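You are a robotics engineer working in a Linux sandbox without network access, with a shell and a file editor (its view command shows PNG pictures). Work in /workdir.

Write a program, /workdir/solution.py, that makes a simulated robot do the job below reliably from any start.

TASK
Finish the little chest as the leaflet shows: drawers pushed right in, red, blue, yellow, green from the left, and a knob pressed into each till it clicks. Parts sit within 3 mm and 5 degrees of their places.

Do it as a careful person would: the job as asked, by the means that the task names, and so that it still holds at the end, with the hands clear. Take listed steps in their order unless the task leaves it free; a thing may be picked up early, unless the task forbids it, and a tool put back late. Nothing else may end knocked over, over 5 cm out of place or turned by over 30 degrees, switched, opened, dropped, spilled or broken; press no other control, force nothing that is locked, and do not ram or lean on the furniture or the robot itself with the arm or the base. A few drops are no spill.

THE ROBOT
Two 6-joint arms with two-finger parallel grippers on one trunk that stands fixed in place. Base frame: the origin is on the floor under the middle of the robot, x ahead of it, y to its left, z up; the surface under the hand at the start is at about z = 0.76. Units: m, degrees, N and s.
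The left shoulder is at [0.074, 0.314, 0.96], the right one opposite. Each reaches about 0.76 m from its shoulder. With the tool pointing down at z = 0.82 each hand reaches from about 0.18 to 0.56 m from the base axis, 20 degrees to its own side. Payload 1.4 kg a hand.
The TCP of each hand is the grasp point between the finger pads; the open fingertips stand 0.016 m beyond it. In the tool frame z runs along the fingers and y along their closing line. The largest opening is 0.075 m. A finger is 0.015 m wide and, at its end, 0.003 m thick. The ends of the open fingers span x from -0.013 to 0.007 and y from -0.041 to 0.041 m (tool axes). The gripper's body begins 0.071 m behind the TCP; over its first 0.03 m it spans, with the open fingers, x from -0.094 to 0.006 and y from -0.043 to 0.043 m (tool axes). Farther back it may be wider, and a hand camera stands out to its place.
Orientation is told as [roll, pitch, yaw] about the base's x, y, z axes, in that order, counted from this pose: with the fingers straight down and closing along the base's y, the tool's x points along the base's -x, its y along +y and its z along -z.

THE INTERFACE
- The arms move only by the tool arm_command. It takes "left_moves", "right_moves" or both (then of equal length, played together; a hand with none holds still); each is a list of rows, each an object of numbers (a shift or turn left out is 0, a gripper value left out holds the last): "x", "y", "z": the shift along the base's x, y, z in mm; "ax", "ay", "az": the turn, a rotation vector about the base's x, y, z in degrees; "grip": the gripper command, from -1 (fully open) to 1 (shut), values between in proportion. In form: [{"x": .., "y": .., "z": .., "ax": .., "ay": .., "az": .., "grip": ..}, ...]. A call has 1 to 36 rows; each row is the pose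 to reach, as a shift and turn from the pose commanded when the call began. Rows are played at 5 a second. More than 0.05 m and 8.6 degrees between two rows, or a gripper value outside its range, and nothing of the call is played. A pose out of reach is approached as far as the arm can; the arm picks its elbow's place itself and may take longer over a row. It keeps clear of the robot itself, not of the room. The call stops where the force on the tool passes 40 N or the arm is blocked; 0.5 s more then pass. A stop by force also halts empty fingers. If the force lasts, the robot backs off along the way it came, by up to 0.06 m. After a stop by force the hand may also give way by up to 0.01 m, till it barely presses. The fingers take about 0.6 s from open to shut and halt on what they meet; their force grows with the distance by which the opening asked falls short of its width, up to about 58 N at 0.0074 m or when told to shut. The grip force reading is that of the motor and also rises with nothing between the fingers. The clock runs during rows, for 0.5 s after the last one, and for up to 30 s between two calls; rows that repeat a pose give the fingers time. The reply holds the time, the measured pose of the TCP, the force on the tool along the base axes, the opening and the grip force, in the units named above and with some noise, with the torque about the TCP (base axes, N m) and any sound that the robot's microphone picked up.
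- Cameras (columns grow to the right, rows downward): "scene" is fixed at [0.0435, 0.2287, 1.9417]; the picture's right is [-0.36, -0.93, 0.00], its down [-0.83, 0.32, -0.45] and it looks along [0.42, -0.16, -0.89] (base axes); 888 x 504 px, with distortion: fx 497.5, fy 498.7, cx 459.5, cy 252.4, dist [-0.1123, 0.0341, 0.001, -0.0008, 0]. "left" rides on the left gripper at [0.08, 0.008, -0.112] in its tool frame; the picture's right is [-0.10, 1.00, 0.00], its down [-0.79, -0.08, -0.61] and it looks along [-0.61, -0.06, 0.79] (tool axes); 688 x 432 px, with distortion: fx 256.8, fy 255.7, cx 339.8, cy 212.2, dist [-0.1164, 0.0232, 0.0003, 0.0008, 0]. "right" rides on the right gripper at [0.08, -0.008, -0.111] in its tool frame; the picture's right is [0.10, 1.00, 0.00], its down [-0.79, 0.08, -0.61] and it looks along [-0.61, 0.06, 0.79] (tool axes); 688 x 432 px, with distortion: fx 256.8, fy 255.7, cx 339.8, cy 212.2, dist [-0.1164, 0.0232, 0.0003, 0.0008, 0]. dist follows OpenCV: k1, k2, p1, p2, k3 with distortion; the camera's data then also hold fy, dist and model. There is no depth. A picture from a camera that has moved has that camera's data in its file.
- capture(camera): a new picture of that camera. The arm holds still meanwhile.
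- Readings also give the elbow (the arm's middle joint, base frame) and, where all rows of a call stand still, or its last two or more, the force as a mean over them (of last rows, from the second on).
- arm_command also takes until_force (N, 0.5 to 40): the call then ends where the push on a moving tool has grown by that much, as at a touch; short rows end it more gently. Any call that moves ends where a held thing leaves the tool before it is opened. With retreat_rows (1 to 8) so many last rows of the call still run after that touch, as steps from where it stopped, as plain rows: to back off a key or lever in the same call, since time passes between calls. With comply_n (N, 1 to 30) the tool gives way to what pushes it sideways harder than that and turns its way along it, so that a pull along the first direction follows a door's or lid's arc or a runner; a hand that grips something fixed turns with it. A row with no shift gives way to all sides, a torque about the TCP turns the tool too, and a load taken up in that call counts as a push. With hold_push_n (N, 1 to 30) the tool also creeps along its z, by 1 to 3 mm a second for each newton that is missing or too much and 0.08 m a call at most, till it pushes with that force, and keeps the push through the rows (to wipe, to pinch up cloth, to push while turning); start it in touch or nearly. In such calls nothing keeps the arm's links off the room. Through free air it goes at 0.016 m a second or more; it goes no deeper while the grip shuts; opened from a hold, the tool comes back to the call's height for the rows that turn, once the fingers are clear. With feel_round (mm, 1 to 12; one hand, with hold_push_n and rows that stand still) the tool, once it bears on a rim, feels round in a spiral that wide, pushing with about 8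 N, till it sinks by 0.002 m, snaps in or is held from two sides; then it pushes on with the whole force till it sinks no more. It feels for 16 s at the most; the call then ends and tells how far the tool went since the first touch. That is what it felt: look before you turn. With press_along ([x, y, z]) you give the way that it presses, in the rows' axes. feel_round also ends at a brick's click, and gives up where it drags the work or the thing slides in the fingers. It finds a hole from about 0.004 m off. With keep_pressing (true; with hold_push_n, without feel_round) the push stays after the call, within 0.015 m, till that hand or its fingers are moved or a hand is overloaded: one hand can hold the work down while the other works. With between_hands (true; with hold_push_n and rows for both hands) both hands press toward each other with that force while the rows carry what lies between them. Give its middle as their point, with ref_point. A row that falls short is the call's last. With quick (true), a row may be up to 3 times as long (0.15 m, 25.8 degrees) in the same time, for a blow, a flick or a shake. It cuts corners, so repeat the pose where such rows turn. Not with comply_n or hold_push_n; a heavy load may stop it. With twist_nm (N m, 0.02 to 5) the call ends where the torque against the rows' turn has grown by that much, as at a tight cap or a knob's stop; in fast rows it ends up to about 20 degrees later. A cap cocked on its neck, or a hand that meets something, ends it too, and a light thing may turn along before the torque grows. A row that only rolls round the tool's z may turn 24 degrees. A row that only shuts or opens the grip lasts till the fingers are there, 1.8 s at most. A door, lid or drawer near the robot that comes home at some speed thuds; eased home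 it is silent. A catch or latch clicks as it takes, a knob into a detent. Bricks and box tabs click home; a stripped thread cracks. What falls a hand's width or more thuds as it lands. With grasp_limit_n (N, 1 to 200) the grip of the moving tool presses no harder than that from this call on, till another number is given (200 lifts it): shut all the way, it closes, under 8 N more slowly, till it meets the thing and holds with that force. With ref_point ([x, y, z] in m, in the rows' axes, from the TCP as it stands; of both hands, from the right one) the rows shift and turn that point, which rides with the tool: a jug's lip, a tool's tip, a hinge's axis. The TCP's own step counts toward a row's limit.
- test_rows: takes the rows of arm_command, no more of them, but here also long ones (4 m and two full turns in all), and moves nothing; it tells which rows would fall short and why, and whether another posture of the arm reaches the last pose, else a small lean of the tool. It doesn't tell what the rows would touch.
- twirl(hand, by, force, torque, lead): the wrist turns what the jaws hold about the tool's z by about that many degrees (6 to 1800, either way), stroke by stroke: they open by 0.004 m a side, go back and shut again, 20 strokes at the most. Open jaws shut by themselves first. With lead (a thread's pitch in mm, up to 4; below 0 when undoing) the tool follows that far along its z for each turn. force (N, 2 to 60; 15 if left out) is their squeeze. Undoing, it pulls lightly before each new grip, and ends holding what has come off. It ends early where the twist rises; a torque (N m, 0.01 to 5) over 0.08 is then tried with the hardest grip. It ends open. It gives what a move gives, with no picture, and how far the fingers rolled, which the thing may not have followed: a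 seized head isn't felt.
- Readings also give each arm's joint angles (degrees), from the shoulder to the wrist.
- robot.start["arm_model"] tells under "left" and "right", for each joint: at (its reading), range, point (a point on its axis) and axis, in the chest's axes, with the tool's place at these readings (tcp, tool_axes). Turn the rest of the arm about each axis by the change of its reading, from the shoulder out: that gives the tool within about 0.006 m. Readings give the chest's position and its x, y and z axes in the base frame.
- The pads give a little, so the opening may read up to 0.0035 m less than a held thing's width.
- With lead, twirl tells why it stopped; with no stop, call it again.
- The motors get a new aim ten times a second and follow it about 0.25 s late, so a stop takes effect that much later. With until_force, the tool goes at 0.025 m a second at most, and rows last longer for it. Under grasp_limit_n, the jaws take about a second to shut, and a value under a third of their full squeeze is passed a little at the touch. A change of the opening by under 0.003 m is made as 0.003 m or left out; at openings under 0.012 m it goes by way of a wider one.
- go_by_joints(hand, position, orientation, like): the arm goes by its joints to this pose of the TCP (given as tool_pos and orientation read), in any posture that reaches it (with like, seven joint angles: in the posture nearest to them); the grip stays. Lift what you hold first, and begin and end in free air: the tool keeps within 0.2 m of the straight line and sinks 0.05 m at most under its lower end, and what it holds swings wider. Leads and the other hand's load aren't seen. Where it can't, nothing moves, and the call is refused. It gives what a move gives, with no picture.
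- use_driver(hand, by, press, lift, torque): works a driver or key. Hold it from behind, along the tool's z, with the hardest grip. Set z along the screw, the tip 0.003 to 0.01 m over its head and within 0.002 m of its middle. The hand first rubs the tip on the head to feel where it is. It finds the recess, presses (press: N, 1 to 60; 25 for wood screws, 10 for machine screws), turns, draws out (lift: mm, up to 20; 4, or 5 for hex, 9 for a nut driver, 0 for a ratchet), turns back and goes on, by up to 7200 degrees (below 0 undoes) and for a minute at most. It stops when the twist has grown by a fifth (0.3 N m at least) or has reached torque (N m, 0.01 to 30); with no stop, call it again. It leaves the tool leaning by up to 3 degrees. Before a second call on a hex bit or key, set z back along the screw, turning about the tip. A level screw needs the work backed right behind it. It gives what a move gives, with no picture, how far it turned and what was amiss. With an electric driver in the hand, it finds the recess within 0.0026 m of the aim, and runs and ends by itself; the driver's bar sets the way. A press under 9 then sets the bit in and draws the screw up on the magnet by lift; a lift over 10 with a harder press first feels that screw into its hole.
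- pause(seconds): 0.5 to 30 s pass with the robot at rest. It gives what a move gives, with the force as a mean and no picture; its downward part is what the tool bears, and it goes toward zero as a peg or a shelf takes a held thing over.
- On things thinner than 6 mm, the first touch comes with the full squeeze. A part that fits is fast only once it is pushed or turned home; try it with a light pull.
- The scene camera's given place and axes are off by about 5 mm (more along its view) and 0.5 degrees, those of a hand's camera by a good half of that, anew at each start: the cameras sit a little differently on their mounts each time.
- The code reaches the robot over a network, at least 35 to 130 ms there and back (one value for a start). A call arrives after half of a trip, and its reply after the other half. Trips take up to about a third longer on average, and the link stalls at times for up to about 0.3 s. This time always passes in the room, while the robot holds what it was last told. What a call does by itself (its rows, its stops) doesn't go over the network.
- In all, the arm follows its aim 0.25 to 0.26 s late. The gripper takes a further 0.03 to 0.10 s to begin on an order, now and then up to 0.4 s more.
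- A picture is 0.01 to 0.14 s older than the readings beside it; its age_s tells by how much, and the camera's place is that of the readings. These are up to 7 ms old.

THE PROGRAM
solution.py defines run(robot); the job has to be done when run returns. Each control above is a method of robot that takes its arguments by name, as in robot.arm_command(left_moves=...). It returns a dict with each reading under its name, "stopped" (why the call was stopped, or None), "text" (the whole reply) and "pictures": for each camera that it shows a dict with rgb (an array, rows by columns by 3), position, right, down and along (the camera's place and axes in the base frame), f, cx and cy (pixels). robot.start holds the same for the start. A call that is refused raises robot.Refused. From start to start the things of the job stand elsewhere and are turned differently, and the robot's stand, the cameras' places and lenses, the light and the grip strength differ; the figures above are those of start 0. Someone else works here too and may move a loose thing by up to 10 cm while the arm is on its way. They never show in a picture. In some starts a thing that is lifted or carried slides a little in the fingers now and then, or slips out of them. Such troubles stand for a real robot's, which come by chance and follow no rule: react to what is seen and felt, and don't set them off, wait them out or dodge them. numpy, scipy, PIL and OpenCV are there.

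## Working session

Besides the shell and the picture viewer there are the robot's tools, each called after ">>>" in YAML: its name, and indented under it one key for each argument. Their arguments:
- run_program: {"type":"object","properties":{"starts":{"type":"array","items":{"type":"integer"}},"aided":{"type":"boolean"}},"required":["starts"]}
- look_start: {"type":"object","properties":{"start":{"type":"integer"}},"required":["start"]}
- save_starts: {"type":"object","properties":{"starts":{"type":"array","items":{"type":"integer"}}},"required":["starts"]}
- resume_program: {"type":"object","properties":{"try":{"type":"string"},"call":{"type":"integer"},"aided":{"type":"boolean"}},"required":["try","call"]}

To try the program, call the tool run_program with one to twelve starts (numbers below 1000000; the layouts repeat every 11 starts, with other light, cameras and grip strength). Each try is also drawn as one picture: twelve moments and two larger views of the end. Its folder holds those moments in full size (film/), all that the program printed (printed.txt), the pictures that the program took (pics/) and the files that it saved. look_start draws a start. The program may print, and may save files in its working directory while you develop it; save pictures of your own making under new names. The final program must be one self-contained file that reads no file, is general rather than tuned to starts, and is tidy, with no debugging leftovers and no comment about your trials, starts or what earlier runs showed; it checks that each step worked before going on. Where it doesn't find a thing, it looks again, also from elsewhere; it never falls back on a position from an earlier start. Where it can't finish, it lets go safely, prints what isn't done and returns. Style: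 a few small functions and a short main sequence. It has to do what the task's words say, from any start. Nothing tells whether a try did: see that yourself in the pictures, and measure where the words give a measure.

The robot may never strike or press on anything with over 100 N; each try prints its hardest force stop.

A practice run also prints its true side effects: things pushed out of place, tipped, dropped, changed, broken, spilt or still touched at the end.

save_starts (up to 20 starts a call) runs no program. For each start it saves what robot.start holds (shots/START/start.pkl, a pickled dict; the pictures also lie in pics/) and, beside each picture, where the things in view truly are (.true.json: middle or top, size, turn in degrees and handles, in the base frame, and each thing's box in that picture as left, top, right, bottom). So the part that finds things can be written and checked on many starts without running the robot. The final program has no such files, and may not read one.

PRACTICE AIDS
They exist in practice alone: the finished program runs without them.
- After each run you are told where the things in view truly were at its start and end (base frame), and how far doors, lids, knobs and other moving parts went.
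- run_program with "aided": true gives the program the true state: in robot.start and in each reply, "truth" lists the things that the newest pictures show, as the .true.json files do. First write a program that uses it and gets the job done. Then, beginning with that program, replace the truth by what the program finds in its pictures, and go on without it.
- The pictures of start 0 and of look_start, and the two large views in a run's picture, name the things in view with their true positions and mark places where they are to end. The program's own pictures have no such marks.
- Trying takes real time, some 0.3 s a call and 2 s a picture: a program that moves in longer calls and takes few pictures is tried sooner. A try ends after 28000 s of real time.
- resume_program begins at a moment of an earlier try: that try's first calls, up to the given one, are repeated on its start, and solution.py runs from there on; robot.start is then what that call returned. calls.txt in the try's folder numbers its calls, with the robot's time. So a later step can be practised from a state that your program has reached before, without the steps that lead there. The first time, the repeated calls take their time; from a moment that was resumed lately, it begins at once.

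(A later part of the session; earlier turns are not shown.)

```bash
cd /workdir; sed -n 1,420p solution.py
```

```text
"""Finish the little chest: four drawers into their bays, then a knob into each.

Lengths are in mm and angles in degrees; poses are 4 x 4 matrices. Unless told
otherwise they are in the chest's frame: its origin lies on the work board under
the middle of the chest's front, x points into the chest, y to the left, z up.
"""
from collections import namedtuple
from contextlib import suppress
from functools import cached_property
from itertools import product
from operator import itemgetter

import cv2
import numpy as np
from numpy.linalg import inv, norm
from scipy.spatial.transform import Rotation


class Trouble(Exception):
    """A step could not be done."""


class Lost(Trouble):
    """The chest is not seen where it was."""


# ------------------------------------------------------------------ geometry

def pose(at=(0, 0, 0), turn=(0, 0, 0)):
    """The pose at a place, turned by a rotation vector."""
    T = np.eye(4)
    T[:3, :3] = Rotation.from_rotvec(turn, degrees=True).as_matrix()
    T[:3, 3] = at
    return T


def turn_of(T):
    return Rotation.from_matrix(T[:3, :3]).as_rotvec(degrees=True)


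def yaw_of(T):
    return np.degrees(np.arctan2(T[1, 0], T[0, 0]))


def level(T):
    return pose(T[:3, 3], (0, 0, yaw_of(T)))


def aimed(at, towards):
    """The pose at a place whose x axis points at another place."""
    x, y, z = np.subtract(towards, at)
    return pose(at, np.degrees([0, np.arctan2(-z, x), np.arctan2(y, x)]))


def apply(T, points):
    return np.asarray(points, float) @ T[:3, :3].T + T[:3, 3]


def gap(A, B):
    """The shift and turn (six numbers, outer axes) that lead from pose A to B."""
    return np.r_[B[:3, 3] - A[:3, 3], turn_of(B @ inv(A))]


def moved(T, by):
    """Pose T after a shift and turn as gap gives them."""
    by = np.r_[by, 0, 0, 0][:6]
    return pose(T[:3, 3] + by[:3], by[3:]) @ pose(turn=turn_of(T))


def changed(points, pivot, changes):
    """Points after each of many shifts and turns that are told in the frame pivot."""
    turns = Rotation.from_rotvec(changes[:, 3:], degrees=True).as_matrix()
    return apply(pivot, apply(inv(pivot), points) @ turns.transpose(0, 2, 1) + changes[:, None, :3])


def tool(at, tilt, yaw=0):
    """A tool pose whose fingers lean forward by tilt from straight down."""
    return pose(at, (0, 0, yaw)) @ pose(turn=(0, 180 - tilt, 0))


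# -------------------------------------------------------------------- shapes

COLOURS = ("red", "blue", "yellow", "green")
BAY_Y = dict(zip(COLOURS, (91.8, 30.6, -30.6, -91.8)))
BAY_Z = 39.3                  # height of a drawer's knob hole when it is in its bay
HOLDER_Y = dict(zip(COLOURS, (210, 275, -275, -210)))
BOARD_HEIGHT = 800.0          # of the board's top, in the base frame
TABLE_Z = -40.0

# Boxes, as their spans along x, y and z.
BOARD = (-93.9, 81.6), (-330, 330), (-10.8, 0)
CHEST = (0, 72.6), (-125.4, 125.4), (12.2, 66.9)
HOLDERS = [((42, 76), (y - 16, y + 16), (0, 44)) for y in HOLDER_Y.values()]


class Shape:
    """A thing's edges, cut into short pieces, and the boxes that it fills."""

    def __init__(self, lines, boxes=(), piece=8, solid=None):
        self.solid = solid
        cuts = [(a, b, max(1, round(norm(b - a) / piece))) for a, b in np.array(lines, float)]
        self.points = np.array([a + (b - a) * (i + 0.5) / n for a, b, n in cuts for i in range(n)])
        self.halves = np.array([(b - a) * 0.4 / n for a, b, n in cuts for _ in range(n)])
        self.boxes = np.array(boxes, float).reshape(-1, 3, 2) + (0.3, -0.3)

    def seen_from(self, eye):
        """The middles and half lengths of the pieces that no box hides."""
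        rays = (self.points - eye)[:, None, :, None] + 1e-9
        crossings = (self.boxes - eye[:, None]) / rays
        enters, leaves = crossings.min(3).max(2), crossings.max(3).min(2)
        free = ~((enters < leaves) & (enters < 1) & (leaves > 0)).any(1)
        return self.points[free], self.halves[free]


class Turned:
    """A thing of convex parts that are turned about its x axis; its only edge is its outline."""

    def __init__(self, *profiles):
        angles = np.radians(np.arange(0, 360, 5))
        self.parts = [np.array([(x, r * np.cos(a), r * np.sin(a)) for x, r in profile for a in angles])
                      for profile in profiles]
        self.solid = np.concatenate(self.parts)

    def seen_from(self, eye):
        along = -eye / norm(eye)
        angles = np.radians(np.arange(0, 360, 10))
        outward = np.c_[np.cos(angles), np.sin(angles)] @ np.linalg.svd(along[None])[2][1:]

        def reach(points):
            return outward @ (points - eye).T / ((points - eye) @ along)

        rims = np.concatenate([part[reach(part).argmax(1)] for part in self.parts])
        free = np.all([(reach(rims).T > reach(part).max(1) - 1e-9).any(1) for part in self.parts], 0)
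        return rims[free], np.tile(0.6 * np.cross(outward, along), (len(self.parts), 1))[free]


def loop(*corners):
    return list(zip(corners, corners[1:] + corners[:1]))


def frame(x, ys, zs):
    """The edges of an upright rectangle that faces the robot, the one at zs[0] last."""
    return loop((x, ys[0], zs[0]), (x, ys[0], zs[1]), (x, ys[1], zs[1]), (x, ys[1], zs[0]))


def lid(xs, ys, z):
    """The edges of a level rectangle."""
    return loop((xs[0], ys[0], z), (xs[1], ys[0], z), (xs[1], ys[1], z), (xs[0], ys[1], z))


def corners(*spans):
    return np.array(list(product(*spans)), float)


def filled(solid):
    """Points throughout a convex solid that is given by its corners."""
    return np.concatenate([solid * a + end * (1 - a) for end in solid[:8] for a in (0.25, 0.5, 1)])


def jig_shape():
    """The chest on its work board, with the plates that hold the knobs."""
    deep, wide, high = CHEST
    lines = lid(deep, wide, high[1]) + frame(0, wide, high[::-1])[:3]
    lines += lid(*BOARD[:2], -0.2) + [[(BOARD[0][0], y, BOARD[2][0]) for y in BOARD[1]]]
    boxes = [CHEST, ((73, 80), wide, (0, 50))]
    for y in BAY_Y.values():
        lines += frame(0, (y - 27.55, y + 27.55), (18.7, 61.6))
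    for side in (1, -1):
        lines += frame(0, (side * 105.5, side * 125.4), (12.2, 0))[:3]
    for y in HOLDER_Y.values():
        plate = (y - 16, y + 16)
        lines += frame(65.2, plate, (0, 43.6))[:3] + frame(75.2, plate, (0, 43.6))[:3]
        boxes += [((65.2, 75.2), plate, (0, 43.6)), ((44, 60), (y - 11, y + 11), (20, 43))]
    return Shape(lines, boxes)


def drawer_shape():
    """A drawer; the mouth of its knob hole is the origin."""
    hole = [(0, 3.35 * np.cos(a), 3.35 * np.sin(a)) for a in np.arange(12) * np.pi / 6]
    lines = frame(0, (-27, 27), (-21, 21)) + loop(*hole) + lid((8, 62), (-23.9, 23.9), 21)
    lines += [((0, y, z), (62, y, z)) for y in (-27, 27) for z in (-21, 21)]
    boxes = [((0, 8), (-27, 27), (-21, 21)), ((0, 62), (-27, 27), (-21, -18)),
             ((0, 62), (23.9, 27), (-21, 21)), ((0, 62), (-27, -23.9), (-21, 21))]
    return Shape(lines, boxes, 6, corners((0, 66), (-27, 27), (-21, 21)))


def fingers_shape():
    """The outline of the open fingers, in the tool's frame."""
    lines = np.array([((7, 41, 13), (7, 45.25, -11)), ((7, 47, -15), (7, 58.3, -42)),
                      ((4, 37.7, 16), (-8, 38.2, 16)), ((-13, 38.7, 13), (-50, 42.3, -17)),
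                      ((7, 38.6, 16.2), (7, 39.9, 16.2))])
    return Shape(np.r_[lines, lines * (1, -1, 1)], piece=5)


def gripper_solids(opening):
    """Convex solids that enclose the gripper, in the tool's frame."""
    finger = np.array([(7, 0, 16), (-13, 0, 16), (7, 4, 16), (-13, 4, 16), (7, 0, -56),
                       (7, 28, -56), (-70, 0, -40), (-70, 28, -56)]) + (0, opening / 2, 0)
    return [finger, finger * (1, -1, 1), corners((7, -90), (-60, 60), (-56, -75)),
            corners((7, -90), (-45, 45), (-70, -130))]


def keeps_off(T, boxes):
    """Whether the half open gripper and its camera keep off some boxes when the tool has pose T."""
    solids = gripper_solids(40) + [corners((55, 110), (-30, 30), (-150, -90))]
    points = apply(T, np.concatenate([filled(solid) for solid in solids]))
    return not any(((points > low) & (points < high)).all(1).any() for low, high in np.swapaxes(boxes, 1, 2))


JIG, DRAWER, FINGERS = jig_shape(), drawer_shape(), fingers_shape()
FRONT = Shape(frame(0, (-27, 27), (-21, 21)), piece=6, solid=corners((0,), (-27, 27), (-21, 21)))
HEAD_PROFILE = [(-7.2, 5.5), (-6.4, 7.6), (-5, 9.2), (-3, 10), (4, 10), (6, 9), (7.2, 7)]
HEAD, KNOB = Turned(HEAD_PROFILE), Turned(HEAD_PROFILE, [(7, 4.4), (14.6, 5.4)], [(14, 3), (22, 3), (23, 2)])
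KNOB_LIES = pose(turn=(0, 22, 0)), pose()      # a loose knob rests on its peg, or on its head alone


# -------------------------------------------------------------------- seeing

def best(fits):
    """The best of some fits, each a quality and a pose."""
    return max(fits, key=itemgetter(0))


def camera_pose(picture):
    """Where the robot says that a picture was taken from, in the base frame."""
    axes = np.column_stack([picture[axis] for axis in ("right", "down", "along")])
    return pose(np.array(picture["position"]) * 1000, turn_of(axes))


class View:
    """A picture taken from the pose eye, in which known shapes can be located."""

    def __init__(self, picture, eye, grey=(128, 128, 128)):
        self.eye, self.rgb = eye, np.ascontiguousarray(picture["rgb"])
        self.tint = np.float32(grey / np.mean(grey))
        self.focal = np.array([picture["f"], picture["fy"]])
        self.centre = np.array([picture["cx"], picture["cy"]])
        self.distortion = np.array(picture["dist"], float)
        self.smooth = cv2.GaussianBlur(np.log(self.rgb.astype(np.float32) + 30), (0, 0), 0.7)
        self.size = np.array(self.rgb.shape[1::-1])
        self.hidden = np.zeros(self.rgb.shape[:2], bool)

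    @cached_property
    def hsv(self):
        image = cv2.GaussianBlur(self.rgb, (0, 0), 0.7) / self.tint / 255
        return cv2.cvtColor(image, cv2.COLOR_RGB2HSV).transpose(2, 0, 1)

    @cached_property
    def standing_out(self):
        """How far each pixel differs in hue from its surroundings or is brighter, as no shadow is."""
        change = self.smooth - np.log(cv2.medianBlur(self.rgb, 61) + np.float32(30))
        brighter = change.mean(2)
        amount = 5 * norm(change - brighter[..., None], axis=2) + 2 * np.maximum(brighter, 0)
        return np.minimum(amount, 0.7) * ~self.hidden

    def project(self, points):
        """The pixels at which points appear."""
        points = apply(inv(self.eye), points)
        x, y = np.moveaxis(points[..., :2] / np.maximum(points[..., 2:], 1), -1, 0)
        k1, k2, p1, p2, k3 = self.distortion
        r2 = np.minimum(x * x + y * y, 9)
        gain = 1 + r2 * (k1 + r2 * (k2 + r2 * k3)) + 2 * (p1 * y + p2 * x)
        return np.stack([x * gain + p2 * r2, y * gain + p1 * r2], -1) * self.focal + self.centre

    def on_level(self, pixels, z):
        """The points at height z that appear at these pixels."""
        flat = (np.array(pixels, float).reshape(-1, 1, 2) - self.centre) / self.focal
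        flat = cv2.undistortPointsIter(flat, np.eye(3), self.distortion, None, None, (3, 50, 1e-9))
        rays = np.c_[flat[:, 0], np.ones(len(flat))] @ self.eye[:3, :3].T
        return self.eye[:3, 3] + rays * (z - self.eye[2, 3]) / np.minimum(rays[:, 2:], -1e-3)

    def outline(self, solid, grow=0):
        """The pixels that a convex solid covers."""
        points = filled(solid)
        points = points[apply(inv(self.eye), points)[:, 2] > 10]
        mask = np.zeros(self.hidden.shape, np.uint8)
        if len(points):
            cv2.fillConvexPoly(mask, cv2.convexHull(self.project(points).round().astype(np.int32)), 1)
        return cv2.dilate(mask, np.ones((2 * grow + 1,) * 2, np.uint8)) > 0

    def pieces(self, shape, T, hidden):
        """The pieces of a shape's edges that can be seen when it has pose T."""
        points, halves = shape.seen_from((inv(T) @ self.eye)[:3, 3])
        pixels = self.project(apply(T, points)).round().astype(int)
        inside = ((pixels > 5) & (pixels < self.size - 6)).all(1)
        inside &= apply(inv(self.eye) @ T, points)[:, 2] > 20
        inside[inside] = ~hidden[pixels[inside, 1], pixels[inside, 0]]
        return points[inside], halves[inside]

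    def nearest_edges(self, points, halves, reach, within):
        """For each piece, the picture's edge within reach pixels: place, normal and weight."""
        middles = self.project(points)
        along = (self.project(points + halves) - self.project(points - halves)) / 2
        normals = along[:, ::-1] * (-1, 1) / (norm(along, axis=1, keepdims=True) + 1e-9)
        steps = np.arange(-reach - 1, reach + 1.1, 0.5)
        grid = (middles[:, None, None] + along[:, None, None] * np.linspace(-1, 1, 5)[:, None, None]
                + normals[:, None, None] * steps[:, None]).astype(np.float32)
        strips = cv2.remap(self.smooth, grid.reshape(len(points), -1, 2), None, cv2.INTER_CUBIC,
                           borderMode=cv2.BORDER_REPLICATE).reshape(len(points), 5, -1, 3).mean(1)
        rise = norm(strips[:, 2:] - strips[:, :-2], axis=2)
        left, here, right, steps = rise[:, :-2], rise[:, 1:-1], rise[:, 2:], steps[2:-2]
        merit = ((here >= left) & (here > right)) * np.sqrt(here) * np.exp(-(steps / reach) ** 2 * 1.4)
        u, v = np.moveaxis(np.clip(grid[:, 2, 2:-2].round().astype(int), 0, self.size - 1), -1, 0)
        merit *= within[v, u]
        peak = np.arange(len(points)), merit.argmax(1)
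        left, here, right = left[peak], here[peak], right[peak]
        offsets = steps[peak[1]] + (left - right) / np.minimum(left - 2 * here + right, -1e-9) / 4
        weights = np.clip((here - 0.025) / 0.08, 0, 1) * (merit[peak] > 0)
        return middles + normals * (offsets * (weights > 0))[:, None], normals, weights

    @cached_property
    def edge_maps(self):
        """For four blurs, coarse to fine, how strong the edges of eight directions are."""
        image = cv2.GaussianBlur(self.smooth, (0, 0), 0.8)
        dx, dy = (cv2.Sobel(image, cv2.CV_32F, *order) / 8 for order in ((1, 0), (0, 1)))
        xx, xy, yy = (dx * dx).sum(2), (dx * dy).sum(2), (dy * dy).sum(2)
        maps = np.sqrt(np.abs([xx * c * c + 2 * xy * c * s + yy * s * s for c, s in
                               [(np.cos(a), np.sin(a)) for a in np.arange(8) * np.pi / 8]]))
        maps = np.maximum(maps - np.roll(maps, 4, 0), 0).astype(np.float32)
        maps /= maps + 0.05
        return [np.stack([cv2.GaussianBlur(m, (0, 0), blur) - 0.7 * cv2.blur(m, (wide, wide))
                          for m in maps]) for blur, wide in ((5, 61), (3, 41), (2, 31), (1.2, 25))]

    def search(self, shape, guess, pivot, spread, within):
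        """A few distinct changes of the guessed pose, about pivot, that put it on edges."""
        random = np.random.default_rng(0)
        points, halves = self.pieces(shape, guess, np.zeros_like(self.hidden))
        if not len(points):
            return []
        chosen = random.permutation(len(points))[:160]
        points, halves = apply(guess, points[chosen]), halves[chosen] @ guess[:3, :3].T
        along = self.project(points + halves) - self.project(points - halves)
        direction = np.round(np.arctan2(along[:, 0], -along[:, 1]) / np.pi * 8).astype(int) % 8
        changes = random.normal(size=(3000, 6)) * spread
        for maps, scatter in zip(self.edge_maps, (0, 0.3, 0.15, 0.08)):
            if scatter:
                changes = changes[:100].repeat(20, 0) + random.normal(size=(2000, 6)) * spread * scatter
            pixels = self.project(changed(points, pivot, changes)).round().astype(int)
            u, v = np.moveaxis(np.clip(pixels, 0, self.size - 1), -1, 0)
            changes = changes[np.argsort(-(maps[direction, v, u] * within[v, u]).mean(1))]
        distinct = []
        for change in changes[:200]:
            if all(norm((change - other) / spread) > 0.6 for other in distinct):
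                distinct.append(change)
        return distinct[:4]

    def fit(self, shape, guess, pivot, spread, within, change):
        """Draw a shape onto the nearest edges; gives the share that lies on them, and its pose."""
        for reach in (5, 3, 2, 2):
            T = pivot @ pose(change[:3], change[3:]) @ inv(pivot) @ guess
            points, halves = self.pieces(shape, T, self.hidden)
            if len(points) < 8:
                return 0, T
            halves = halves @ T[:3, :3].T
            edges, normals, weights = self.nearest_edges(apply(T, points), halves, reach, within)
            trials = change + np.r_[np.zeros((1, 6)), np.eye(6) * 0.01]
            misses = ((self.project(changed(apply(guess, points), pivot, trials)) - edges) * normals).sum(2)
            miss, slopes = misses[0], (misses[1:] - misses[0]) / 0.01
            for _ in range(4):
                weighted = slopes * weights / (1 + (miss / (0.3 * reach)) ** 2) ** 2
                step = np.linalg.solve(weighted @ slopes.T + np.diag(spread ** -2),
                                       weighted @ miss + change / spread ** 2)
                change, miss = change - step, miss - step @ slopes
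        quality = np.mean(weights * np.exp(-miss ** 2 / 1.3)) - 0.004 * norm(change / spread) ** 2
        return quality, pivot @ pose(change[:3], change[3:]) @ inv(pivot) @ guess

    def overlap(self, solid, paint):
        """Near 1 where a paint fills a solid's outline and ends there."""
        body, near, far = (self.outline(solid, grow) & ~self.hidden for grow in (0, 2, 5))
        fill, spill = (paint[part].sum() / (part.sum() + 1) for part in (body, far & ~near))
        return min(1, fill / 0.6) * (1 - spill)

    def likeness(self, shape, T):
        """How like a small turned shape's silhouette the pixels are that stand out near it."""
        middle, silhouette = self.project(T[:3, 3]), np.zeros((61, 61), np.uint8)
        for part in shape.parts:
            pixels = (self.project(apply(T, part)) - middle + 30) * 16
            cv2.fillConvexPoly(silhouette, cv2.convexHull(pixels.astype(np.int32)), 255, cv2.LINE_AA, 4)
        window = cv2.getRectSubPix(self.standing_out, (85, 85), tuple(middle))
        return cv2.matchTemplate(window, cv2.blur(np.float32(silhouette), (3, 3)), cv2.TM_CCOEFF_NORMED).max()

    def locate(self, shape, guess, spread, pivot, paint=None):
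        """The best fit of a shape; spread tells how far it may be shifted and turned about pivot."""
        within = ~self.hidden
        if paint is not None:
            within &= cv2.dilate(paint.astype(np.uint8), np.ones((5, 5), np.uint8)) > 0
        task = shape, guess, pivot, np.array(spread, float), within
        fits = [self.fit(*task, start) for start in [np.zeros(6)] + self.search(*task)]
        if paint is not None:
            fits = [(quality * self.overlap(apply(T, shape.solid), paint), T) for quality, T in fits]
        return best(fits)

# ---------------------------------------------------------------------- arms

FRICTION_LAG = np.array([0.41, 0.64, 0.47, 0.37, 0.40, 0.32])   # by how much each joint trails
PLAY = 0.15                   # between the first joint and the motor that is read


def row(shift, opening=None):
    """A row of the robot's moves, from a shift and turn and an opening of the fingers."""
    grip = {} if opening is None else {"grip": 1 - opening / 37.5}
    return dict(zip(("x", "y", "z", "ax", "ay", "az"), np.round(shift, 3).tolist()), **grip)


class Joints:
    """The kinematics of one arm, in the base frame."""

    def __init__(self, start, side):
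        model = start["arm_model"][side]
        used = [i for i, axis in enumerate(model["axis"]) if norm(axis) > 0.5]
        trunk = np.array(start["chest position"]) * 1000
        self.rest = np.array(model["at"])[used]
        self.low, self.high = np.array(model["range"])[used].T
        self.points = np.array(model["point"])[used] * 1000 + trunk
        self.axes = np.array([model["axis"][i] / norm(model["axis"][i]) for i in used])
        self.tip = pose(np.array(model["tcp"]) * 1000 + trunk,
                        turn_of(np.array(model["tool_axes"]).T))

    def forward(self, angles):
        """The tool's pose, and its motion per degree of each joint."""
```

```bash
cd /workdir; sed -n 420,790p solution.py
```

```text
        """The tool's pose, and its motion per degree of each joint."""
        turns = Rotation.from_rotvec(self.axes * (angles - self.rest)[:, None], degrees=True)
        R, shift, points, axes = np.eye(3), np.zeros(3), [], []
        for point, axis, turn in zip(self.points, self.axes, turns.as_matrix()):
            points.append(R @ point + shift)
            axes.append(R @ axis)
            R, shift = R @ turn, shift + R @ (point - turn @ point)
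        T = np.vstack([np.c_[R, shift], [0, 0, 0, 1]]) @ self.tip
        return T, np.c_[np.radians(np.cross(axes, T[:3, 3] - points)), axes].T

    def inverse(self, target, angles=None):
        """Joint angles for a pose, and by how many mm they fall short of it."""
        angles = self.rest if angles is None else angles
        weight = np.array([1, 1, 1, 4, 4, 4])
        for _ in range(40):
            T, jacobian = self.forward(angles)
            miss, J = gap(T, target) * weight, jacobian * weight[:, None]
            if norm(miss) < 0.01:
                break
            step = np.linalg.solve(J.T @ J + 0.02 * np.eye(6), J.T @ miss)
            angles = np.clip(angles + step / max(1, abs(step).max() / 15), self.low, self.high)
        return angles, norm(miss)


class Arm:
    """One arm. Its readings are off, so each look at the chest tells anew by how much."""

    def __init__(self, robot, side):
        self.robot, self.side, self.sign = robot, side, 1 if side == "left" else -1
        self.joints = Joints(robot.start, side)
        self.angles, self.lag, self.clicked, self.stops = self.joints.rest, np.zeros(6), False, 0
        self.chest, self.offset, self.angles_seen = np.eye(4), np.zeros(6), None
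        self.part = self.colour = self.held = None      # what is held, and its pose in the tool's frame
        self.note(robot.start)
        picture = robot.start["pictures"][side]
        self.grey = np.mean(picture["rgb"], (0, 1))
        self.mount = self.told_mount = inv(self.reading) @ camera_pose(picture)

    @property
    def pose(self):
        return moved(inv(self.chest) @ self.reading, self.offset)

    def note(self, reply):
        turn = Rotation.from_euler("xyz", reply[self.side + "_orientation"], degrees=True)
        at = np.array(reply[self.side + "_tool_pos"]) * 1000
        self.read(pose(at, turn.as_rotvec(degrees=True)) @ tool((0, 0, 0), 0))
        self.force = reply[self.side + "_contact_force"]
        self.opening = reply[self.side + "_grip_width"] * 1000

    def read(self, told):
        first, *others = self.joints.inverse(told, self.angles)[0]
        self.angles = np.r_[np.clip(self.angles[0], first - PLAY, first + PLAY), others]
        self.reading = self.joints.forward(self.angles)[0]

    def angles_for(self, target, near):
        return self.joints.inverse(self.chest @ moved(target, -self.offset), near)

    def ease(self, *targets):
        """How far the elbow stays bent at the worst of some poses; 0 if one is out of reach."""
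        found = [self.angles_for(target, self.joints.rest) for target in targets]
        return min(angles[2] if short < 0.5 else 0 for angles, short in found)

    def reaches(self, *targets):
        """Whether the robot itself finds some poses in reach and clear of its body."""
        rows = [row(gap(self.reading, self.chest @ moved(T, -self.offset))) for T in targets]
        return "fall short" not in self.robot.test_rows(**{self.side + "_moves": rows})["text"]

    def play(self, rows):
        try:
            reply = self.robot.arm_command(**{self.side + "_moves": rows})
        except self.robot.Refused as refusal:
            raise Trouble("a move was refused: %s" % refusal) from None
        self.note(reply)
        self.clicked |= "snap" in reply["text"]
        if reply["stopped"]:
            self.lag, self.stops = np.zeros(6), self.stops + 1
            raise Trouble("the %s arm has stopped: %s" % (self.side, reply["stopped"]))

    def grip(self, opening):
        self.play([row((), opening)] * 2)

    def follow(self, path, opening=None, touching=False):
        """Play a path of poses; each joint is led by as much as friction holds it back."""
        before = last = angles = self.angles
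        aim = self.joints.forward(before + self.lag)[0]
        lead, shift, rows = np.zeros(6), np.zeros(6), []
        for target in path:
            angles = self.angles_for(target, angles)[0]
            going = abs(angles - last) > 0.06
            share = np.minimum(1, 0.65 + 0.2 * abs(angles - before))
            lead = np.where(going, FRICTION_LAG * share * np.sign(angles - last), lead)
            last = np.where(going, angles, last)
            step = gap(aim, self.joints.forward(angles + lead)[0]) - shift
            shift += step / max(1, norm(step[:3]) / 48, norm(step[3:]) / 8.2)
            rows.append(row(shift, opening))
        self.play(rows)
        self.lag = angles + lead - self.angles
        if not touching:
            slid = (self.angles - before) * lead > 0.15 * FRICTION_LAG
            self.lag = np.where(slid, lead, np.clip(self.lag, -FRICTION_LAG, FRICTION_LAG))

    def go(self, *targets, step=22, **options):
        """Move in straight lines through some poses."""
        path = [self.pose]
        for target in targets:
            start, way = path[-1], gap(path[-1], target)
            if norm(way) < 1 and target is not targets[-1]:
                continue
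            count = max(3, int(max(norm(way[:3]) / step, norm(way[3:]) / 4)) + 2)
            path += [moved(start, way * np.sin(np.pi / 2 * i / count) ** 2) for i in range(1, count + 1)]
        for stretch in np.array_split(path[1:], (len(path) + 34) // 36):
            self.follow(stretch, **options)

    def shift(self, *steps):
        """Play steps of the command itself, each a shift and turn from where it now stands."""
        axes = np.kron(np.eye(2), self.chest[:3, :3])
        self.play([row(axes @ step) for step in steps])

    def weave(self, depth):
        """Go on along x, swaying sideways. Where the way is barred the wrist bends down
        under the push, so a tip that starts high sweeps over the face till it finds its hole."""
        steps = np.arange(1, 25)
        sway = 3 * np.sin(steps * np.pi / 3) * np.minimum(1, (24 - steps) / 5)
        self.follow([moved(self.pose, (depth * i / 24, y, 0)) for i, y in zip(steps, sway)], touching=True)

    def travel(self, *targets, opening=75):
        """Go to some poses by a way that passes over the things on the board."""
        if norm(gap(self.pose, targets[0])[:3]) > 35:
            targets = *(moved(T, (0, 0, max(0, 85 - T[2, 3]))) for T in (self.pose, targets[0])), *targets
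        self.go(*targets, opening=opening)

    def park(self):
        rest = tool((-90, 450 * self.sign, 140), 20)
        if norm(gap(self.pose, rest)[:3]) > 40:
            self.travel(rest)

    def calibrate(self, picture):
        """Learn how the camera sits from the open fingers, which alone are dark in two pictures."""
        brightest = np.maximum(picture["rgb"], self.robot.start["pictures"][self.side]["rgb"])
        view = View(dict(picture, rgb=brightest), self.told_mount)
        guesses = [pose(self.told_mount[:3, 2] * farther) for farther in range(-16, 17, 4)]
        quality, T = best(view.locate(FINGERS, guess, [3] * 3 + [0.06] * 3, pose()) for guess in guesses)
        if quality > 0.45:
            self.mount = inv(T) @ self.told_mount

    def sight(self, view):
        """The best fit of the chest; the farther the arm went since it saw it, the wider the search."""
        def fit(doubt, y=0):
            spread = [2 + 0.07 * doubt] * 3 + [0.5 + 0.02 * doubt] * 3
            return view.locate(JIG, pose((0, y, 0)), spread, pose(self.pose[:3, 3]))

        if self.angles_seen is None:
            return best(fit(150, y) for y in range(-150, 151, 30))
        near = fit(min(60, norm(self.angles - self.angles_seen)))
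        return near if near[0] > 0.65 else best([near, fit(200)])

    def look(self, load=None):
        """Take a picture and learn from it where the tool is; load is a solid in its frame."""
        reply = self.robot.capture(camera=self.side)
        picture = reply["pictures"][self.side]
        self.clicked |= "snap" in reply["text"]
        self.read(camera_pose(picture) @ inv(self.told_mount))
        if self.angles_seen is None:
            self.calibrate(picture)
        view = View(picture, self.pose @ self.mount, self.grey)
        solids = gripper_solids(self.opening)
        gripper = np.any([view.outline(apply(self.pose, solid), 3) for solid in solids], 0)
        view.hidden = gripper if load is None else gripper | view.outline(apply(self.pose, load), 4)
        quality, T = self.sight(view)
        if quality < 0.35:
            raise Lost("the %s hand has lost sight of the chest" % self.side)
        view.eye, view.hidden, self.angles_seen = inv(T) @ view.eye, gripper, self.angles
        self.offset = gap(inv(self.chest) @ self.reading, view.eye @ inv(self.mount))
        return view

    def look_from(self, target):
        self.travel(target)
        return self.look()


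# ------------------------------------------------------------ finding things

# For each paint: its hue, how far that may be off, and its least saturation.
PAINTS = {"red": (2, 13, 0.42), "blue": (218, 24, 0.22), "yellow": (44, 12, 0.5), "green": (140, 28, 0.27)}


def find_chest(picture):
    """The chest's pose in the base frame, or None."""
    view = View(picture, camera_pose(picture))
    guesses = [pose((x, y, BOARD_HEIGHT)) for x in range(370, 611, 80) for y in range(-240, 241, 80)]
    quality, T = best(view.locate(JIG, guess, (25, 25, 6, 1, 1, 5), guess) for guess in guesses)
    return pose(T[:3, 3], (0, 0, yaw_of(T))) if quality > 0.45 else None


def bay(colour, x=0.6):
    """A drawer's pose in its bay when its front is at x."""
    return pose((x, BAY_Y[colour], BAY_Z))


def painted(view, colour):
    hue, leeway, least = PAINTS[colour]
    hues, saturation, value = view.hsv
    return (abs((hues - hue + 180) % 360 - 180) < leeway) & (saturation > least) & (value > 0.06)


def fit_drawer(view, colour, guess, spread):
    """How well a drawer of this colour fits near a guessed pose, and its pose."""
    return view.locate(DRAWER, guess, spread, guess @ pose((33, 0, 0)), painted(view, colour))


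def fit_bay(view, colour):
    """How well a drawer fits in its bay, shut or part way in, and its pose."""
    shut = view.locate(FRONT, bay(colour), (5, 0.6, 0.4, 0.2, 0.2, 0.2), bay(colour), painted(view, colour))
    ajar = fit_drawer(view, colour, bay(colour, -35), (15, 0.7, 1, 0.5, 1.5, 0.7))
    return best([shut, ajar])


def fit_head(view, guess, spread):
    """How well a knob's head fits near a guessed pose, and its pose."""
    return view.locate(HEAD, guess, (*spread, 0.1, 0.1, 0.1), guess)


def blobs(mask, most):
    """The middles of the largest patches of a mask."""
    mask = cv2.morphologyEx(mask.astype(np.uint8), cv2.MORPH_OPEN, np.ones((3, 3), np.uint8))
    _, _, stats, middles = cv2.connectedComponentsWithStats(mask)
    return middles[1:][np.argsort(-stats[1:, cv2.CC_STAT_AREA])[:most]]


def find_drawer(view, colour):
    """The pose of a drawer, in its bay or loose, or None."""
    fits = [(0.4, None), fit_bay(view, colour)]
    for middle in blobs(painted(view, colour) & ~view.hidden, 3):
        x, y, _ = view.on_level(middle, 25)[0]
        if -150 < x < (110 if abs(y) > 135 else -10) and abs(y) < 380:
            for yaw in (0, 40, -40):
                guess = pose((x, y, 21), (0, 0, yaw)) @ pose((-33, 0, 0))
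                fits.append(fit_drawer(view, colour, guess, (10, 10, 1, 0.5, 0.5, 12)))
    return best(fits)[1]


def over_board(point):
    return BOARD[0][0] < point[0] and abs(point[1]) < BOARD[1][1]


def fit_loose_knob(head, *views):
    """How well a knob fits that lies with its head near a place, and its pose."""
    fits = []
    for lie in KNOB_LIES:
        guesses = [pose(head, (0, 0, yaw)) @ lie for yaw in range(-180, 180, 5)]
        guess = max(guesses, key=lambda T: sum(view.likeness(KNOB, T) for view in views))
        found = [view.locate(KNOB, guess, (5, 5, 0.3, 0.1, 0.1, 3), pose(head)) for view in views]
        fits.append((np.mean([quality for quality, _ in found]), found[-1][1]))
    return best(fits)


def find_loose_knobs(view, obstacles):
    """Where the heads of knobs seem to lie on the board or the table, the likeliest first."""
    view.hidden = np.any([view.hidden] + [view.outline(corners(*box), 1) for box in obstacles], 0)
    hues, saturation, _ = view.hsv
    cream, fits = (view.standing_out > 0.35) & (abs(hues - 40) < 20) & (saturation < 0.34), []
    for middle in blobs(cv2.erode(cream.astype(np.uint8), np.ones((5, 5), np.uint8)), 12):
        head = view.on_level(middle, 10)[0]
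        if not over_board(head):
            head = view.on_level(middle, TABLE_Z + 10)[0]
        if -330 < head[0] < 80 and abs(head[1]) < 400 and over_board(head) == (head[2] > 0):
            fits.append(fit_loose_knob(head, view))
    return [T[:3, 3] for quality, T in sorted(fits, key=itemgetter(0), reverse=True) if quality > 0.42]


# ------------------------------------------------------------------ handling

# A part's shape, the tool's pose on it and its leading end (both in its own frame), a pose
# for it on the board, the openings that mean that it is held, and how far it may slide then.
Part = namedtuple("Part", "shape grasp end rest widths slide")
A_DRAWER = Part(DRAWER, tool((4, 0, 4), 32), pose((66, 0, 0)), pose((-76, 0, 21)),
                (48, 58), (3, 1, 3, 0.5, 2.5, 0.5))
A_KNOB = Part(HEAD, tool((-10, 0, 5), 50), pose((23, 0, 0)), pose((-50, 0, 14), (0, 30, 0)),
              (12, 32), (0.4, 0.3, 2, 0.1, 0.1, 0.1))


def hold(arm, part, at, colour=None):
    """Shut the fingers on a part that has the pose at, which centres it between them."""
    if norm(gap(arm.pose, at @ part.grasp)[:3]) > 9:
        raise Trouble("the %s hand does not get to its aim" % arm.side)
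    arm.grip(0)
    if not part.widths[0] < arm.opening < part.widths[1]:
        raise Trouble("the fingers missed their aim")
    arm.part, arm.colour, arm.held = part, colour, inv(arm.pose) @ at
    arm.held[1, 3] = 0


def carry(arm, *places, **options):
    """Move the held part through some poses."""
    arm.go(*[T @ inv(arm.held) for T in places], **options)


def depth(arm):
    """How far the held part's leading end is beyond the chest's front."""
    return (arm.pose @ arm.held @ arm.part.end)[0, 3]


def release(arm):
    arm.part = None
    arm.grip(min(75, arm.opening + 15))
    arm.go(arm.pose @ pose((0, 0, -40)))


def put_down(arm, place):
    carry(arm, moved(place, (0, 0, 20)))
    carry(arm, moved(place, (0, 0, -1.5)), step=7, touching=True)
    release(arm)


def see_held(arm):
    """Find the held part anew, for it may have slid in the fingers; gives its pose."""
    shape = arm.part.shape
    if arm.opening < 12:
        raise Trouble("the load has slipped out of the fingers")
    view = arm.look(apply(arm.held, shape.solid))
    paint = arm.colour and painted(view, arm.colour)
    for wider, enough in ((1, 0.55), (3, 0.35)):
        spread = np.multiply(arm.part.slide, wider)
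        quality, T = view.locate(shape, arm.pose @ arm.held, spread, arm.pose, paint)
        if quality > enough:
            arm.held = inv(arm.pose) @ T
            return T
    raise Trouble("the load is not seen in the fingers")


def line_up(arm, goal):
    """Bring the held part's leading end to a pose."""
    for share in (1, 0.8, 0.7, 0.6, 0.8, 0):
        end = see_held(arm) @ arm.part.end
        miss = gap(end, goal)
        if not share or (abs(miss) < (3, 1.3, 1.4, 1.5, 2, 1.5)).all():
            return
        carry(arm, moved(end, miss * share) @ inv(arm.part.end), step=4)


# ----------------------------------------------------------------- the bench

def in_bay(drawer, colour):
    x, y, z = drawer[:3, 3]
    return x > -62 and abs(y - BAY_Y[colour]) < 5 and abs(z - BAY_Z) < 6


def outlook(colour):
    """The tool's pose for a close look at a bay."""
    return tool((-70, BAY_Y[colour], 70), 40)


class Bench:
    """The two arms, where the drawers were last seen, which had knobs, and which knobs are pressed home."""

    def __init__(self, robot):
        self.robot, self.drawers, self.knobs, self.pressed = robot, {}, set(), set()
        self.arms = [Arm(robot, side) for side in ("left", "right")]

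    def take_bearings(self):
        """Find the chest from afar, then let each hand have a look at it and at the drawers."""
        for arm in self.arms:
            arm.go(moved(arm.pose, (0, 0, 45)))
        for camera in ("scene", "right", "left"):
            chest = find_chest(self.robot.capture(camera=camera)["pictures"][camera])
            if chest is not None:
                for arm in self.arms:
                    arm.chest, arm.offset, arm.angles_seen = chest, np.zeros(6), None
                with suppress(Trouble):
                    for arm in self.arms:
                        self.survey(170 * arm.sign, arm)
```

```bash
cd /workdir; sed -n 790,1136p solution.py
```

```text
                        self.survey(170 * arm.sign, arm)
                    return
        raise Trouble("the chest is nowhere to be seen")

    def arm_for(self, *targets):
        """The arm that reaches some poses best; the other one makes room."""
        other, arm = sorted(self.arms, key=lambda arm: arm.ease(*targets))
        if not arm.ease(*targets):
            raise Trouble("neither arm reaches")
        other.park()
        return arm

    def survey(self, y, arm=None):
        """Look at the board from above its front edge, and note the drawers that are not in yet."""
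        above = tool((-110, y, 110), 35)
        view = (arm or self.arm_for(above)).look_from(above)
        for colour in COLOURS:
            found = None if self.is_home(colour) else find_drawer(view, colour)
            if found is not None and abs(found[1, 3] - y) < 220:
                self.drawers[colour] = found

    def inspect(self, colour, arm=None):
        """Look closely at a bay, and note its drawer and knob."""
        self.drawers.pop(colour, None)
        self.knobs.discard(colour)
        view = (arm or self.arm_for(outlook(colour))).look_from(outlook(colour))
        quality, found = fit_bay(view, colour)
        if quality > 0.35 and in_bay(found, colour):
            self.drawers[colour] = found
            if fit_head(view, found @ pose((-16, 0, 0)), (2, 1, 1))[0] > 0.45:
                self.knobs.add(colour)

    def search_drawer(self, colour):
        """Look for a drawer where it was last seen, then along the whole board."""
        last = self.drawers.pop(colour, bay(colour))
        if in_bay(last, colour):
            self.inspect(colour)
        near = np.clip(last[1, 3], -250, 250)
        outlooks = [near] + sorted((-200, 0, 200), key=lambda y: abs(y - near))
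        while colour not in self.drawers:
            if not outlooks:
                raise Trouble("the %s drawer is nowhere to be seen" % colour)
            self.survey(outlooks.pop(0))

    def is_home(self, colour):
        drawer = self.drawers.get(colour)
        return drawer is not None and in_bay(drawer, colour) and drawer[0, 3] > -1

    def undone(self):
        return ([colour + " drawer" for colour in COLOURS if not self.is_home(colour)]
                + [colour + " knob" for colour in COLOURS if colour not in self.knobs & self.pressed])

    def in_the_way(self, colour, *ys):
        """Whether a drawer that is carried between these places would meet another loose one."""
        middles = [apply(T, (33, 0, 0)) for other, T in self.drawers.items()
                   if other != colour and not in_bay(T, other)]
        return any(x < 35 and min(ys) - 72 < y < max(ys) + 72 for x, y, _ in middles)

    def free_spot(self, colour, near):
        """The nearest y at which a drawer can be put down before the chest."""
        spots = [y for y in range(-280, 281, 20) if not self.in_the_way(colour, y)]
        return min(spots, key=lambda y: abs(y - near))

    def obstacles(self):
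        """The boxes that things on the board fill."""
        return [CHEST] + HOLDERS + [((-24, 0), (BAY_Y[c] - 11, BAY_Y[c] + 11), (28, 50)) for c in self.knobs]

    def let_go(self, colour):
        """Put down what is still held, unless it sticks in the chest, and open the fingers."""
        for arm in self.arms:
            with suppress(Trouble):
                if arm.part and arm.opening > 12 and depth(arm) < 3:
                    put_down(arm, moved(arm.part.rest, (0, self.free_spot(colour, arm.pose[1, 3]), 0)))
            with suppress(Trouble):
                if arm.part or arm.opening < 30:
                    release(arm)

    def withdraw(self):
        """Take the hands away from the chest; one that has not seen it stays where it is."""
        for arm in self.arms:
            with suppress(Trouble):
                if arm.angles_seen is not None:
                    arm.park()


# ------------------------------------------------------------------- drawers

DRAWER_LANE = -80             # where a carried drawer's front passes along the chest


def pusher(colour, x):
    """The tool's pose when the fingertips are at x before a drawer's middle."""
    return tool((x - 20.6, BAY_Y[colour], BAY_Z - 2), 55)


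def take_drawer(arm, colour, drawer):
    """Grasp a drawer by its sides; gives its pose."""
    arm.travel(level(drawer) @ pose((-20, 0, 45)) @ A_DRAWER.grasp, opening=68)
    for _ in range(5):
        quality, drawer = fit_drawer(arm.look(), colour, drawer, (4, 4, 1.5, 0.7, 0.7, 3))
        if quality < 0.4:
            raise Trouble("the %s drawer is not where it was" % colour)
        if (abs(gap(arm.pose, level(drawer) @ A_DRAWER.grasp)) < (3.5, 2.5, 3, 1.5, 3, 1.5)).all():
            break
        arm.go(level(drawer) @ A_DRAWER.grasp)
    hold(arm, A_DRAWER, drawer, colour)
    return arm.pose @ arm.held


def insert_drawer(arm, colour):
    """Put a held drawer part way into its bay; gives its pose there."""
    for dy, dz in ((0, 2.2), (0, 2.2), (1, 2.2), (-1, 2.2), (0, 4)):
        line_up(arm, moved(bay(colour, -5), (0, dy, dz)))
        arm.weave(21)
        if depth(arm) > 6:
            carry(arm, bay(colour, -40), step=7, touching=True)
        if depth(arm) > 14:
            drawer = arm.pose @ arm.held
            release(arm)
            return drawer
        carry(arm, bay(colour, -78), step=7)
    raise Trouble("the %s drawer does not enter its bay" % colour)


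def move_drawer(bench, colour):
    """Take a loose drawer to its bay or, if no arm reaches both well, to a spot before the robot."""
    drawer = bench.drawers[colour]
    grasp, goal = level(drawer) @ A_DRAWER.grasp, pusher(colour, 8)
    to_bay = max(arm.ease(grasp, goal) for arm in bench.arms) > 55
    arm = bench.arm_for(grasp, goal) if to_bay else bench.arm_for(grasp)
    before_robot = (arm.pose - arm.reading)[1, 3]
    start, end = drawer[1, 3], BAY_Y[colour] if to_bay else bench.free_spot(colour, before_robot)
    height = 75 if bench.in_the_way(colour, start, end) else BAY_Z
    drawer = take_drawer(arm, colour, drawer)
    lifted = moved(drawer, (0, 0, height - drawer[2, 3]))
    carry(arm, lifted, pose((DRAWER_LANE, start, height)), pose((DRAWER_LANE, end, height)))
    if to_bay:
        bench.drawers[colour] = insert_drawer(arm, colour)
    else:
        see_held(arm)
        bench.drawers[colour] = moved(A_DRAWER.rest, (0, end, 0))
        put_down(arm, bench.drawers[colour])


def push_drawer(bench, colour):
    """Push a drawer home with the fingertips, to either side of its knob's place."""
    arm = bench.arm_for(pusher(colour, 8))
    for beyond in (7, 14, 21):
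        before = pusher(colour, bench.drawers[colour][0, 3] - 10)
        arm.travel(moved(before, (-15, 0, 0)), before, opening=32)
        arm.look()
        arm.go(pusher(colour, -4), pusher(colour, beyond), step=8, touching=True)
        arm.go(pusher(colour, -20), outlook(colour))
        bench.inspect(colour, arm)
        if colour not in bench.drawers or bench.is_home(colour):
            return
    raise Trouble("the %s drawer does not go right in" % colour)


# --------------------------------------------------------------------- knobs

KNOB_LANE = -56               # where a carried knob's head passes along the chest


def take_knob(arm, knob):
    """Close in on a knob from behind and grasp its head."""
    for _ in range(5):
        arm.go(knob @ A_KNOB.grasp, step=8)
        arm.look()
        if (abs(gap(arm.pose, knob @ A_KNOB.grasp)) < (1.5, 1, 1.5, 2, 1.5, 1.5)).all():
            break
    hold(arm, A_KNOB, knob)


def draw_knob(arm, y):
    """Draw the knob out of the holder at y; tells whether there was one."""
    seat = pose((51.3, y, 31.6))
    arm.travel(*(moved(seat @ A_KNOB.grasp, off) for off in ((-110, 0, 50), (-24, 0, 0))), opening=36)
    if fit_head(arm.look(), seat, (1, 1.5, 1))[0] < 0.4:
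        return False
    take_knob(arm, seat)
    knob = aimed(see_held(arm)[:3, 3], (85, y, 31.6))
    arm.held = inv(arm.pose) @ knob
    carry(arm, moved(knob, (-25, 0, 1)), step=8)
    return True


def search_knob(arm, colour, obstacles):
    """The pose of a loose knob, found from afar and then seen from one side and from behind."""
    for x, y in product((-120, -210), np.linspace(HOLDER_Y[colour], BAY_Y[colour], 3)):
        for head in find_loose_knobs(arm.look_from(tool((x, y, 120), 10)), obstacles):
            views = [arm.look_from(tool(head + (-10, aside * arm.sign, 80), 15)) for aside in (130, 0)]
            quality, knob = fit_loose_knob(head, *views)
            if quality > 0.42:
                return knob
    raise Trouble("the knob for the %s drawer is nowhere to be seen" % colour)


def way_to(stance):
    """The tool's poses above and at a loose knob that is taken as if it had this pose."""
    behind = level(stance) @ pose((-15, 0, 25)) @ inv(level(stance))
    return behind @ stance @ A_KNOB.grasp, moved(stance, (0, 0, 1.5)) @ A_KNOB.grasp


def stance_for(arm, knob, obstacles):
    """The pose of a loose knob if it can be taken from behind; else one as which it can be taken."""
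    yaw = yaw_of(knob)
    others = [pose(knob[:3, 3], (0, 0, turn)) @ pose(turn=(0, pitch, 0))
              for turn in (yaw, yaw - 180, 0) for pitch in (22, 0, 10, 40)]
    for stance in [knob] + others:
        above, grasp = way_to(stance)
        if (abs(yaw_of(stance)) < 100 and keeps_off(grasp, obstacles + [BOARD])
                and arm.reaches(moved(above, (0, 0, 80)), moved(above, (0, 0, 40)), above, grasp)):
            return stance
    raise Trouble("a loose knob cannot be reached")


def pick_up_knob(arm, colour, obstacles):
    """Pick up a loose knob; one that lies awkwardly is first laid down anew, pointing more at the chest."""
    spot = 200 * np.sign(BAY_Y[colour])
    for _ in range(4):
        knob = search_knob(arm, colour, obstacles)
        stance = stance_for(arm, knob, obstacles)
        lie, (x, y, z) = inv(level(stance)) @ stance, stance[:3, 3]
        arm.travel(way_to(stance)[0], opening=40)
        found = fit_head(arm.look(), knob, (2, 2, 0.3))[1]
        take_knob(arm, pose(found[:3, 3] + (0, 0, 1.5), turn_of(stance)))
        carry(arm, moved(stance, (-5, 0, 45 - z)), pose((KNOB_LANE, y, 45)) @ lie)
        if stance is knob:
            return
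        carry(arm, pose((KNOB_LANE, spot, 45)) @ lie)
        arm.look()
        places = [pose((-45, spot, 10), (0, 0, turn)) @ lie for turn in range(-110, 111, 10)]
        places = [place for place in places if arm.ease(place @ A_KNOB.grasp)]
        put_down(arm, min(places, key=lambda place: abs(yaw_of(place @ inv(stance) @ knob))))
    raise Trouble("a loose knob keeps lying awkwardly")


def insert_knob(arm, colour):
    """Put the peg of a held knob into a drawer's hole."""
    carry(arm, *(pose((KNOB_LANE, y, BAY_Z - 4)) for y in (arm.pose[1, 3], BAY_Y[colour])))
    for dy, dz in ((0, 2.7), (0, 2.7), (0, 5), (0, -2), (1.5, 2.7), (-1.5, 2.7), (0, 9), (3, 4), (-3, 4)):
        line_up(arm, moved(bay(colour, -3.5), (0, dy, dz)))
        arm.weave(18)
        knob = see_held(arm)
        x, y, z = gap(bay(colour, 0), knob @ A_KNOB.end)[:3]
        if x > 4 + np.hypot(y, z) / 2:
            return
        carry(arm, bay(colour, -9) @ inv(A_KNOB.end), step=6)
        quality, drawer = fit_bay(arm.look(), colour)
        if quality > 0.15 and drawer[0, 3] < -5:      # the drawer comes along, so the peg is in it
            return carry(arm, knob, step=6, touching=True)
    raise Trouble("the knob does not find the %s drawer's hole" % colour)


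def press_knob(arm):
    """Press on along x, harder and harder, till a click is heard; then ease off and let go."""
    start, total = arm.pose, np.zeros(6)
    while not arm.clicked and total[0] < 45 and norm(arm.force) < 26:
        step = np.r_[4, 0, 0, gap(arm.pose, start)[3:]]
        arm.shift(step / 2, step)
        total += step
    arm.shift(-total / 2, -total - (3, 0, 0, 0, 0, 0))
    arm.lag = np.zeros(6)
    release(arm)


def mount_knob(bench, colour):
    arm = bench.arm_for(tool((40, HOLDER_Y[colour], 36), 50), pusher(colour, 0))
    if not draw_knob(arm, HOLDER_Y[colour]):
        pick_up_knob(arm, colour, bench.obstacles())
    arm.clicked = False
    bench.pressed.discard(colour)
    insert_knob(arm, colour)
    press_knob(arm)
    if arm.clicked:
        bench.pressed.add(colour)
    bench.inspect(colour, arm)


def press_again(bench, colour):
    """Press a knob that sits in its drawer but was not heard to click."""
    arm = bench.arm_for(pusher(colour, 0))
    arm.travel(bay(colour, -40) @ A_KNOB.grasp, opening=36)
    take_knob(arm, bay(colour, -16))
    arm.clicked = False
    press_knob(arm)
    bench.pressed.add(colour)
    bench.inspect(colour, arm)


# ------------------------------------------------------------------- the job

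def next_step(bench, colour, with_knob):
    """What a drawer was last seen to need, or None."""
    if not in_bay(bench.drawers[colour], colour):
        return move_drawer
    if not bench.is_home(colour):
        return push_drawer
    if with_knob and colour not in bench.knobs & bench.pressed:
        return press_again if colour in bench.knobs else mount_knob


def mount(bench, colour, with_knob):
    """Do step after step till a drawer needs no more; after a trouble, let go and look anew."""
    trouble = None
    for _ in range(12):
        try:
            if isinstance(trouble, Lost):
                bench.withdraw()
                bench.take_bearings()
            if trouble or colour not in bench.drawers:
                bench.search_drawer(colour)
            step, trouble = next_step(bench, colour, with_knob), None
            if step is None:
                return
            step(bench, colour)
        except Trouble as error:
            print("Trouble:", error)
            bench.let_go(colour)
            trouble = error
            if sum(arm.stops for arm in bench.arms) > 3:
                break
    raise Trouble("giving up at the %s drawer" % colour)


def assemble(bench):
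    """First all drawers, then all knobs; what a last look shows to be amiss is done again."""
    bench.take_bearings()
    for _ in range(3):
        for with_knob, colour in product((False, True), COLOURS):
            mount(bench, colour, with_knob)
        for colour in COLOURS:
            with suppress(Trouble):
                bench.inspect(colour)
        if not bench.undone():
            return


def run(robot):
    bench = Bench(robot)
    try:
        assemble(bench)
    except (Trouble, robot.Refused) as error:
        print("Trouble:", error)
    bench.withdraw()
    print("Not done: " + ", ".join(bench.undone()) if bench.undone() else "The chest is finished.")
```

```bash
cd /workdir/runs/034_start48151; ls; ls pics | grep png | tr '\n' ' '; echo; wc -l calls.txt; sed -n 155,200p calls.txt | cut -c1-200
```

```text
calls.txt
film
film.png
pics
printed.txt
solution.py
000_left.png 000_right.png 000_scene.png 003_scene.png 006_left.png 009_right.png 013_right.png 015_right.png 019_right.png 022_right.png 030_right.png 035_right.png 038_right.png 040_right.png 044_right.png 046_right.png 054_right.png 059_right.png 061_right.png 064_right.png 068_right.png 070_right.png 072_right.png 080_right.png 084_right.png 088_left.png 090_left.png 092_left.png 096_left.png 105_right.png 107_right.png 109_right.png 111_right.png 114_right.png 117_right.png 119_right.png 121_right.png 128_right.png 133_right.png 136_left.png 139_left.png 141_left.png 143_left.png 145_left.png 147_left.png 150_left.png 153_left.png 155_left.png 157_left.png 167_left.png 169_left.png 171_left.png 173_left.png 175_left.png 178_left.png 180_left.png 183_left.png 185_left.png 187_left.png 189_left.png 192_left.png 194_left.png 196_left.png 198_left.png 199_left.png 201_left.png 203_left.png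 206_left.png 208_left.png 209_left.png 211_left.png 213_left.png 215_left.png 217_left.png 218_left.png 221_left.png 223_left.png 225_left.png 227_left.png 228_left.png 230_left.png 232_left.png 234_left.png 237_left.png 239_left.png 240_left.png 242_left.png 244_left.png 246_left.png 248_left.png 250_left.png 251_left.png 254_left.png 256_left.png 258_left.png 260_left.png 262_left.png 264_left.png 265_left.png 267_left.png 270_left.png 272_left.png 273_left.png 275_left.png 277_left.png 279_left.png 281_left.png 283_left.png 285_left.png 287_left.png 295_right.png 299_left.png 301_left.png 303_left.png 305_left.png 308_left.png 310_left.png 313_left.png 315_left.png 317_left.png 321_left.png 323_left.png 325_left.png 327_left.png 329_left.png 331_left.png 334_left.png 345_left.png 348_right.png 350_right.png 352_right.png 355_right.png 357_right.png 360_right.png 362_right.png 364_right.png 366_right.png 368_right.png 375_right.png 378_right.png 380_right.png 382_right.png 384_right.png 386_right.png 388_right.png 391_right.png 393_right.png 395_right.png 397_right.png 406_right.png 408_right.png 410_right.png 412_right.png 414_right.png 
374 calls.txt
155 297.0 s capture
156 300.2 s arm_command
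157 300.3 s capture
158 302.0 s arm_command
159 302.1 s capture
160 303.7 s arm_command
161 303.8 s capture
162 305.4 s arm_command
163 305.5 s capture
164 307.3 s arm_command
165 307.4 s capture
166 313.2 s arm_command
167 313.3 s capture
168 315.0 s arm_command
169 315.1 s capture
170 315.9 s capture
171 317.8 s arm_command
172 317.9 s capture
173 319.7 s arm_command
174 319.7 s capture
175 325.6 s arm_command
176 325.7 s capture
177 327.6 s arm_command
178 327.7 s capture
179 328.5 s capture
180 330.6 s arm_command
181 330.7 s capture
182 332.6 s arm_command
183 332.7 s capture
184 338.8 s arm_command
185 338.9 s capture
186 340.8 s arm_command
187 340.9 s capture
188 341.8 s capture
189 343.9 s arm_command
190 344.0 s capture
191 345.9 s arm_command
192 346.0 s capture
193 352.1 s arm_command
194 352.2 s capture
195 354.5 s arm_command
196 354.6 s capture
197 355.5 s capture
198 357.6 s arm_command
199 357.7 s capture
200 359.7 s arm_command
```

```bash
cd /workdir/runs/034_start48151; python3 - <<'E'
import cv2,numpy as np
ids=[183,189,192,194,196,198,206,208,215,217,285,287,323,329,331,334]
ims=[]
for i in ids:
    im=cv2.imread('pics/%03d_left.png'%i)
    c=im[130:330,230:470]
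    c=cv2.resize(c,None,fx=1.6,fy=1.6,interpolation=cv2.INTER_CUBIC)
    cv2.putText(c,str(i),(5,20),0,0.7,(255,255,255),2)
    ims.append(c)
g=np.vstack([np.hstack(ims[k:k+4]) for k in range(0,16,4)])
cv2.imwrite('/tmp/m48151.png',g)
print(g.shape)
E
```

```text
(1280, 1536, 3)
```

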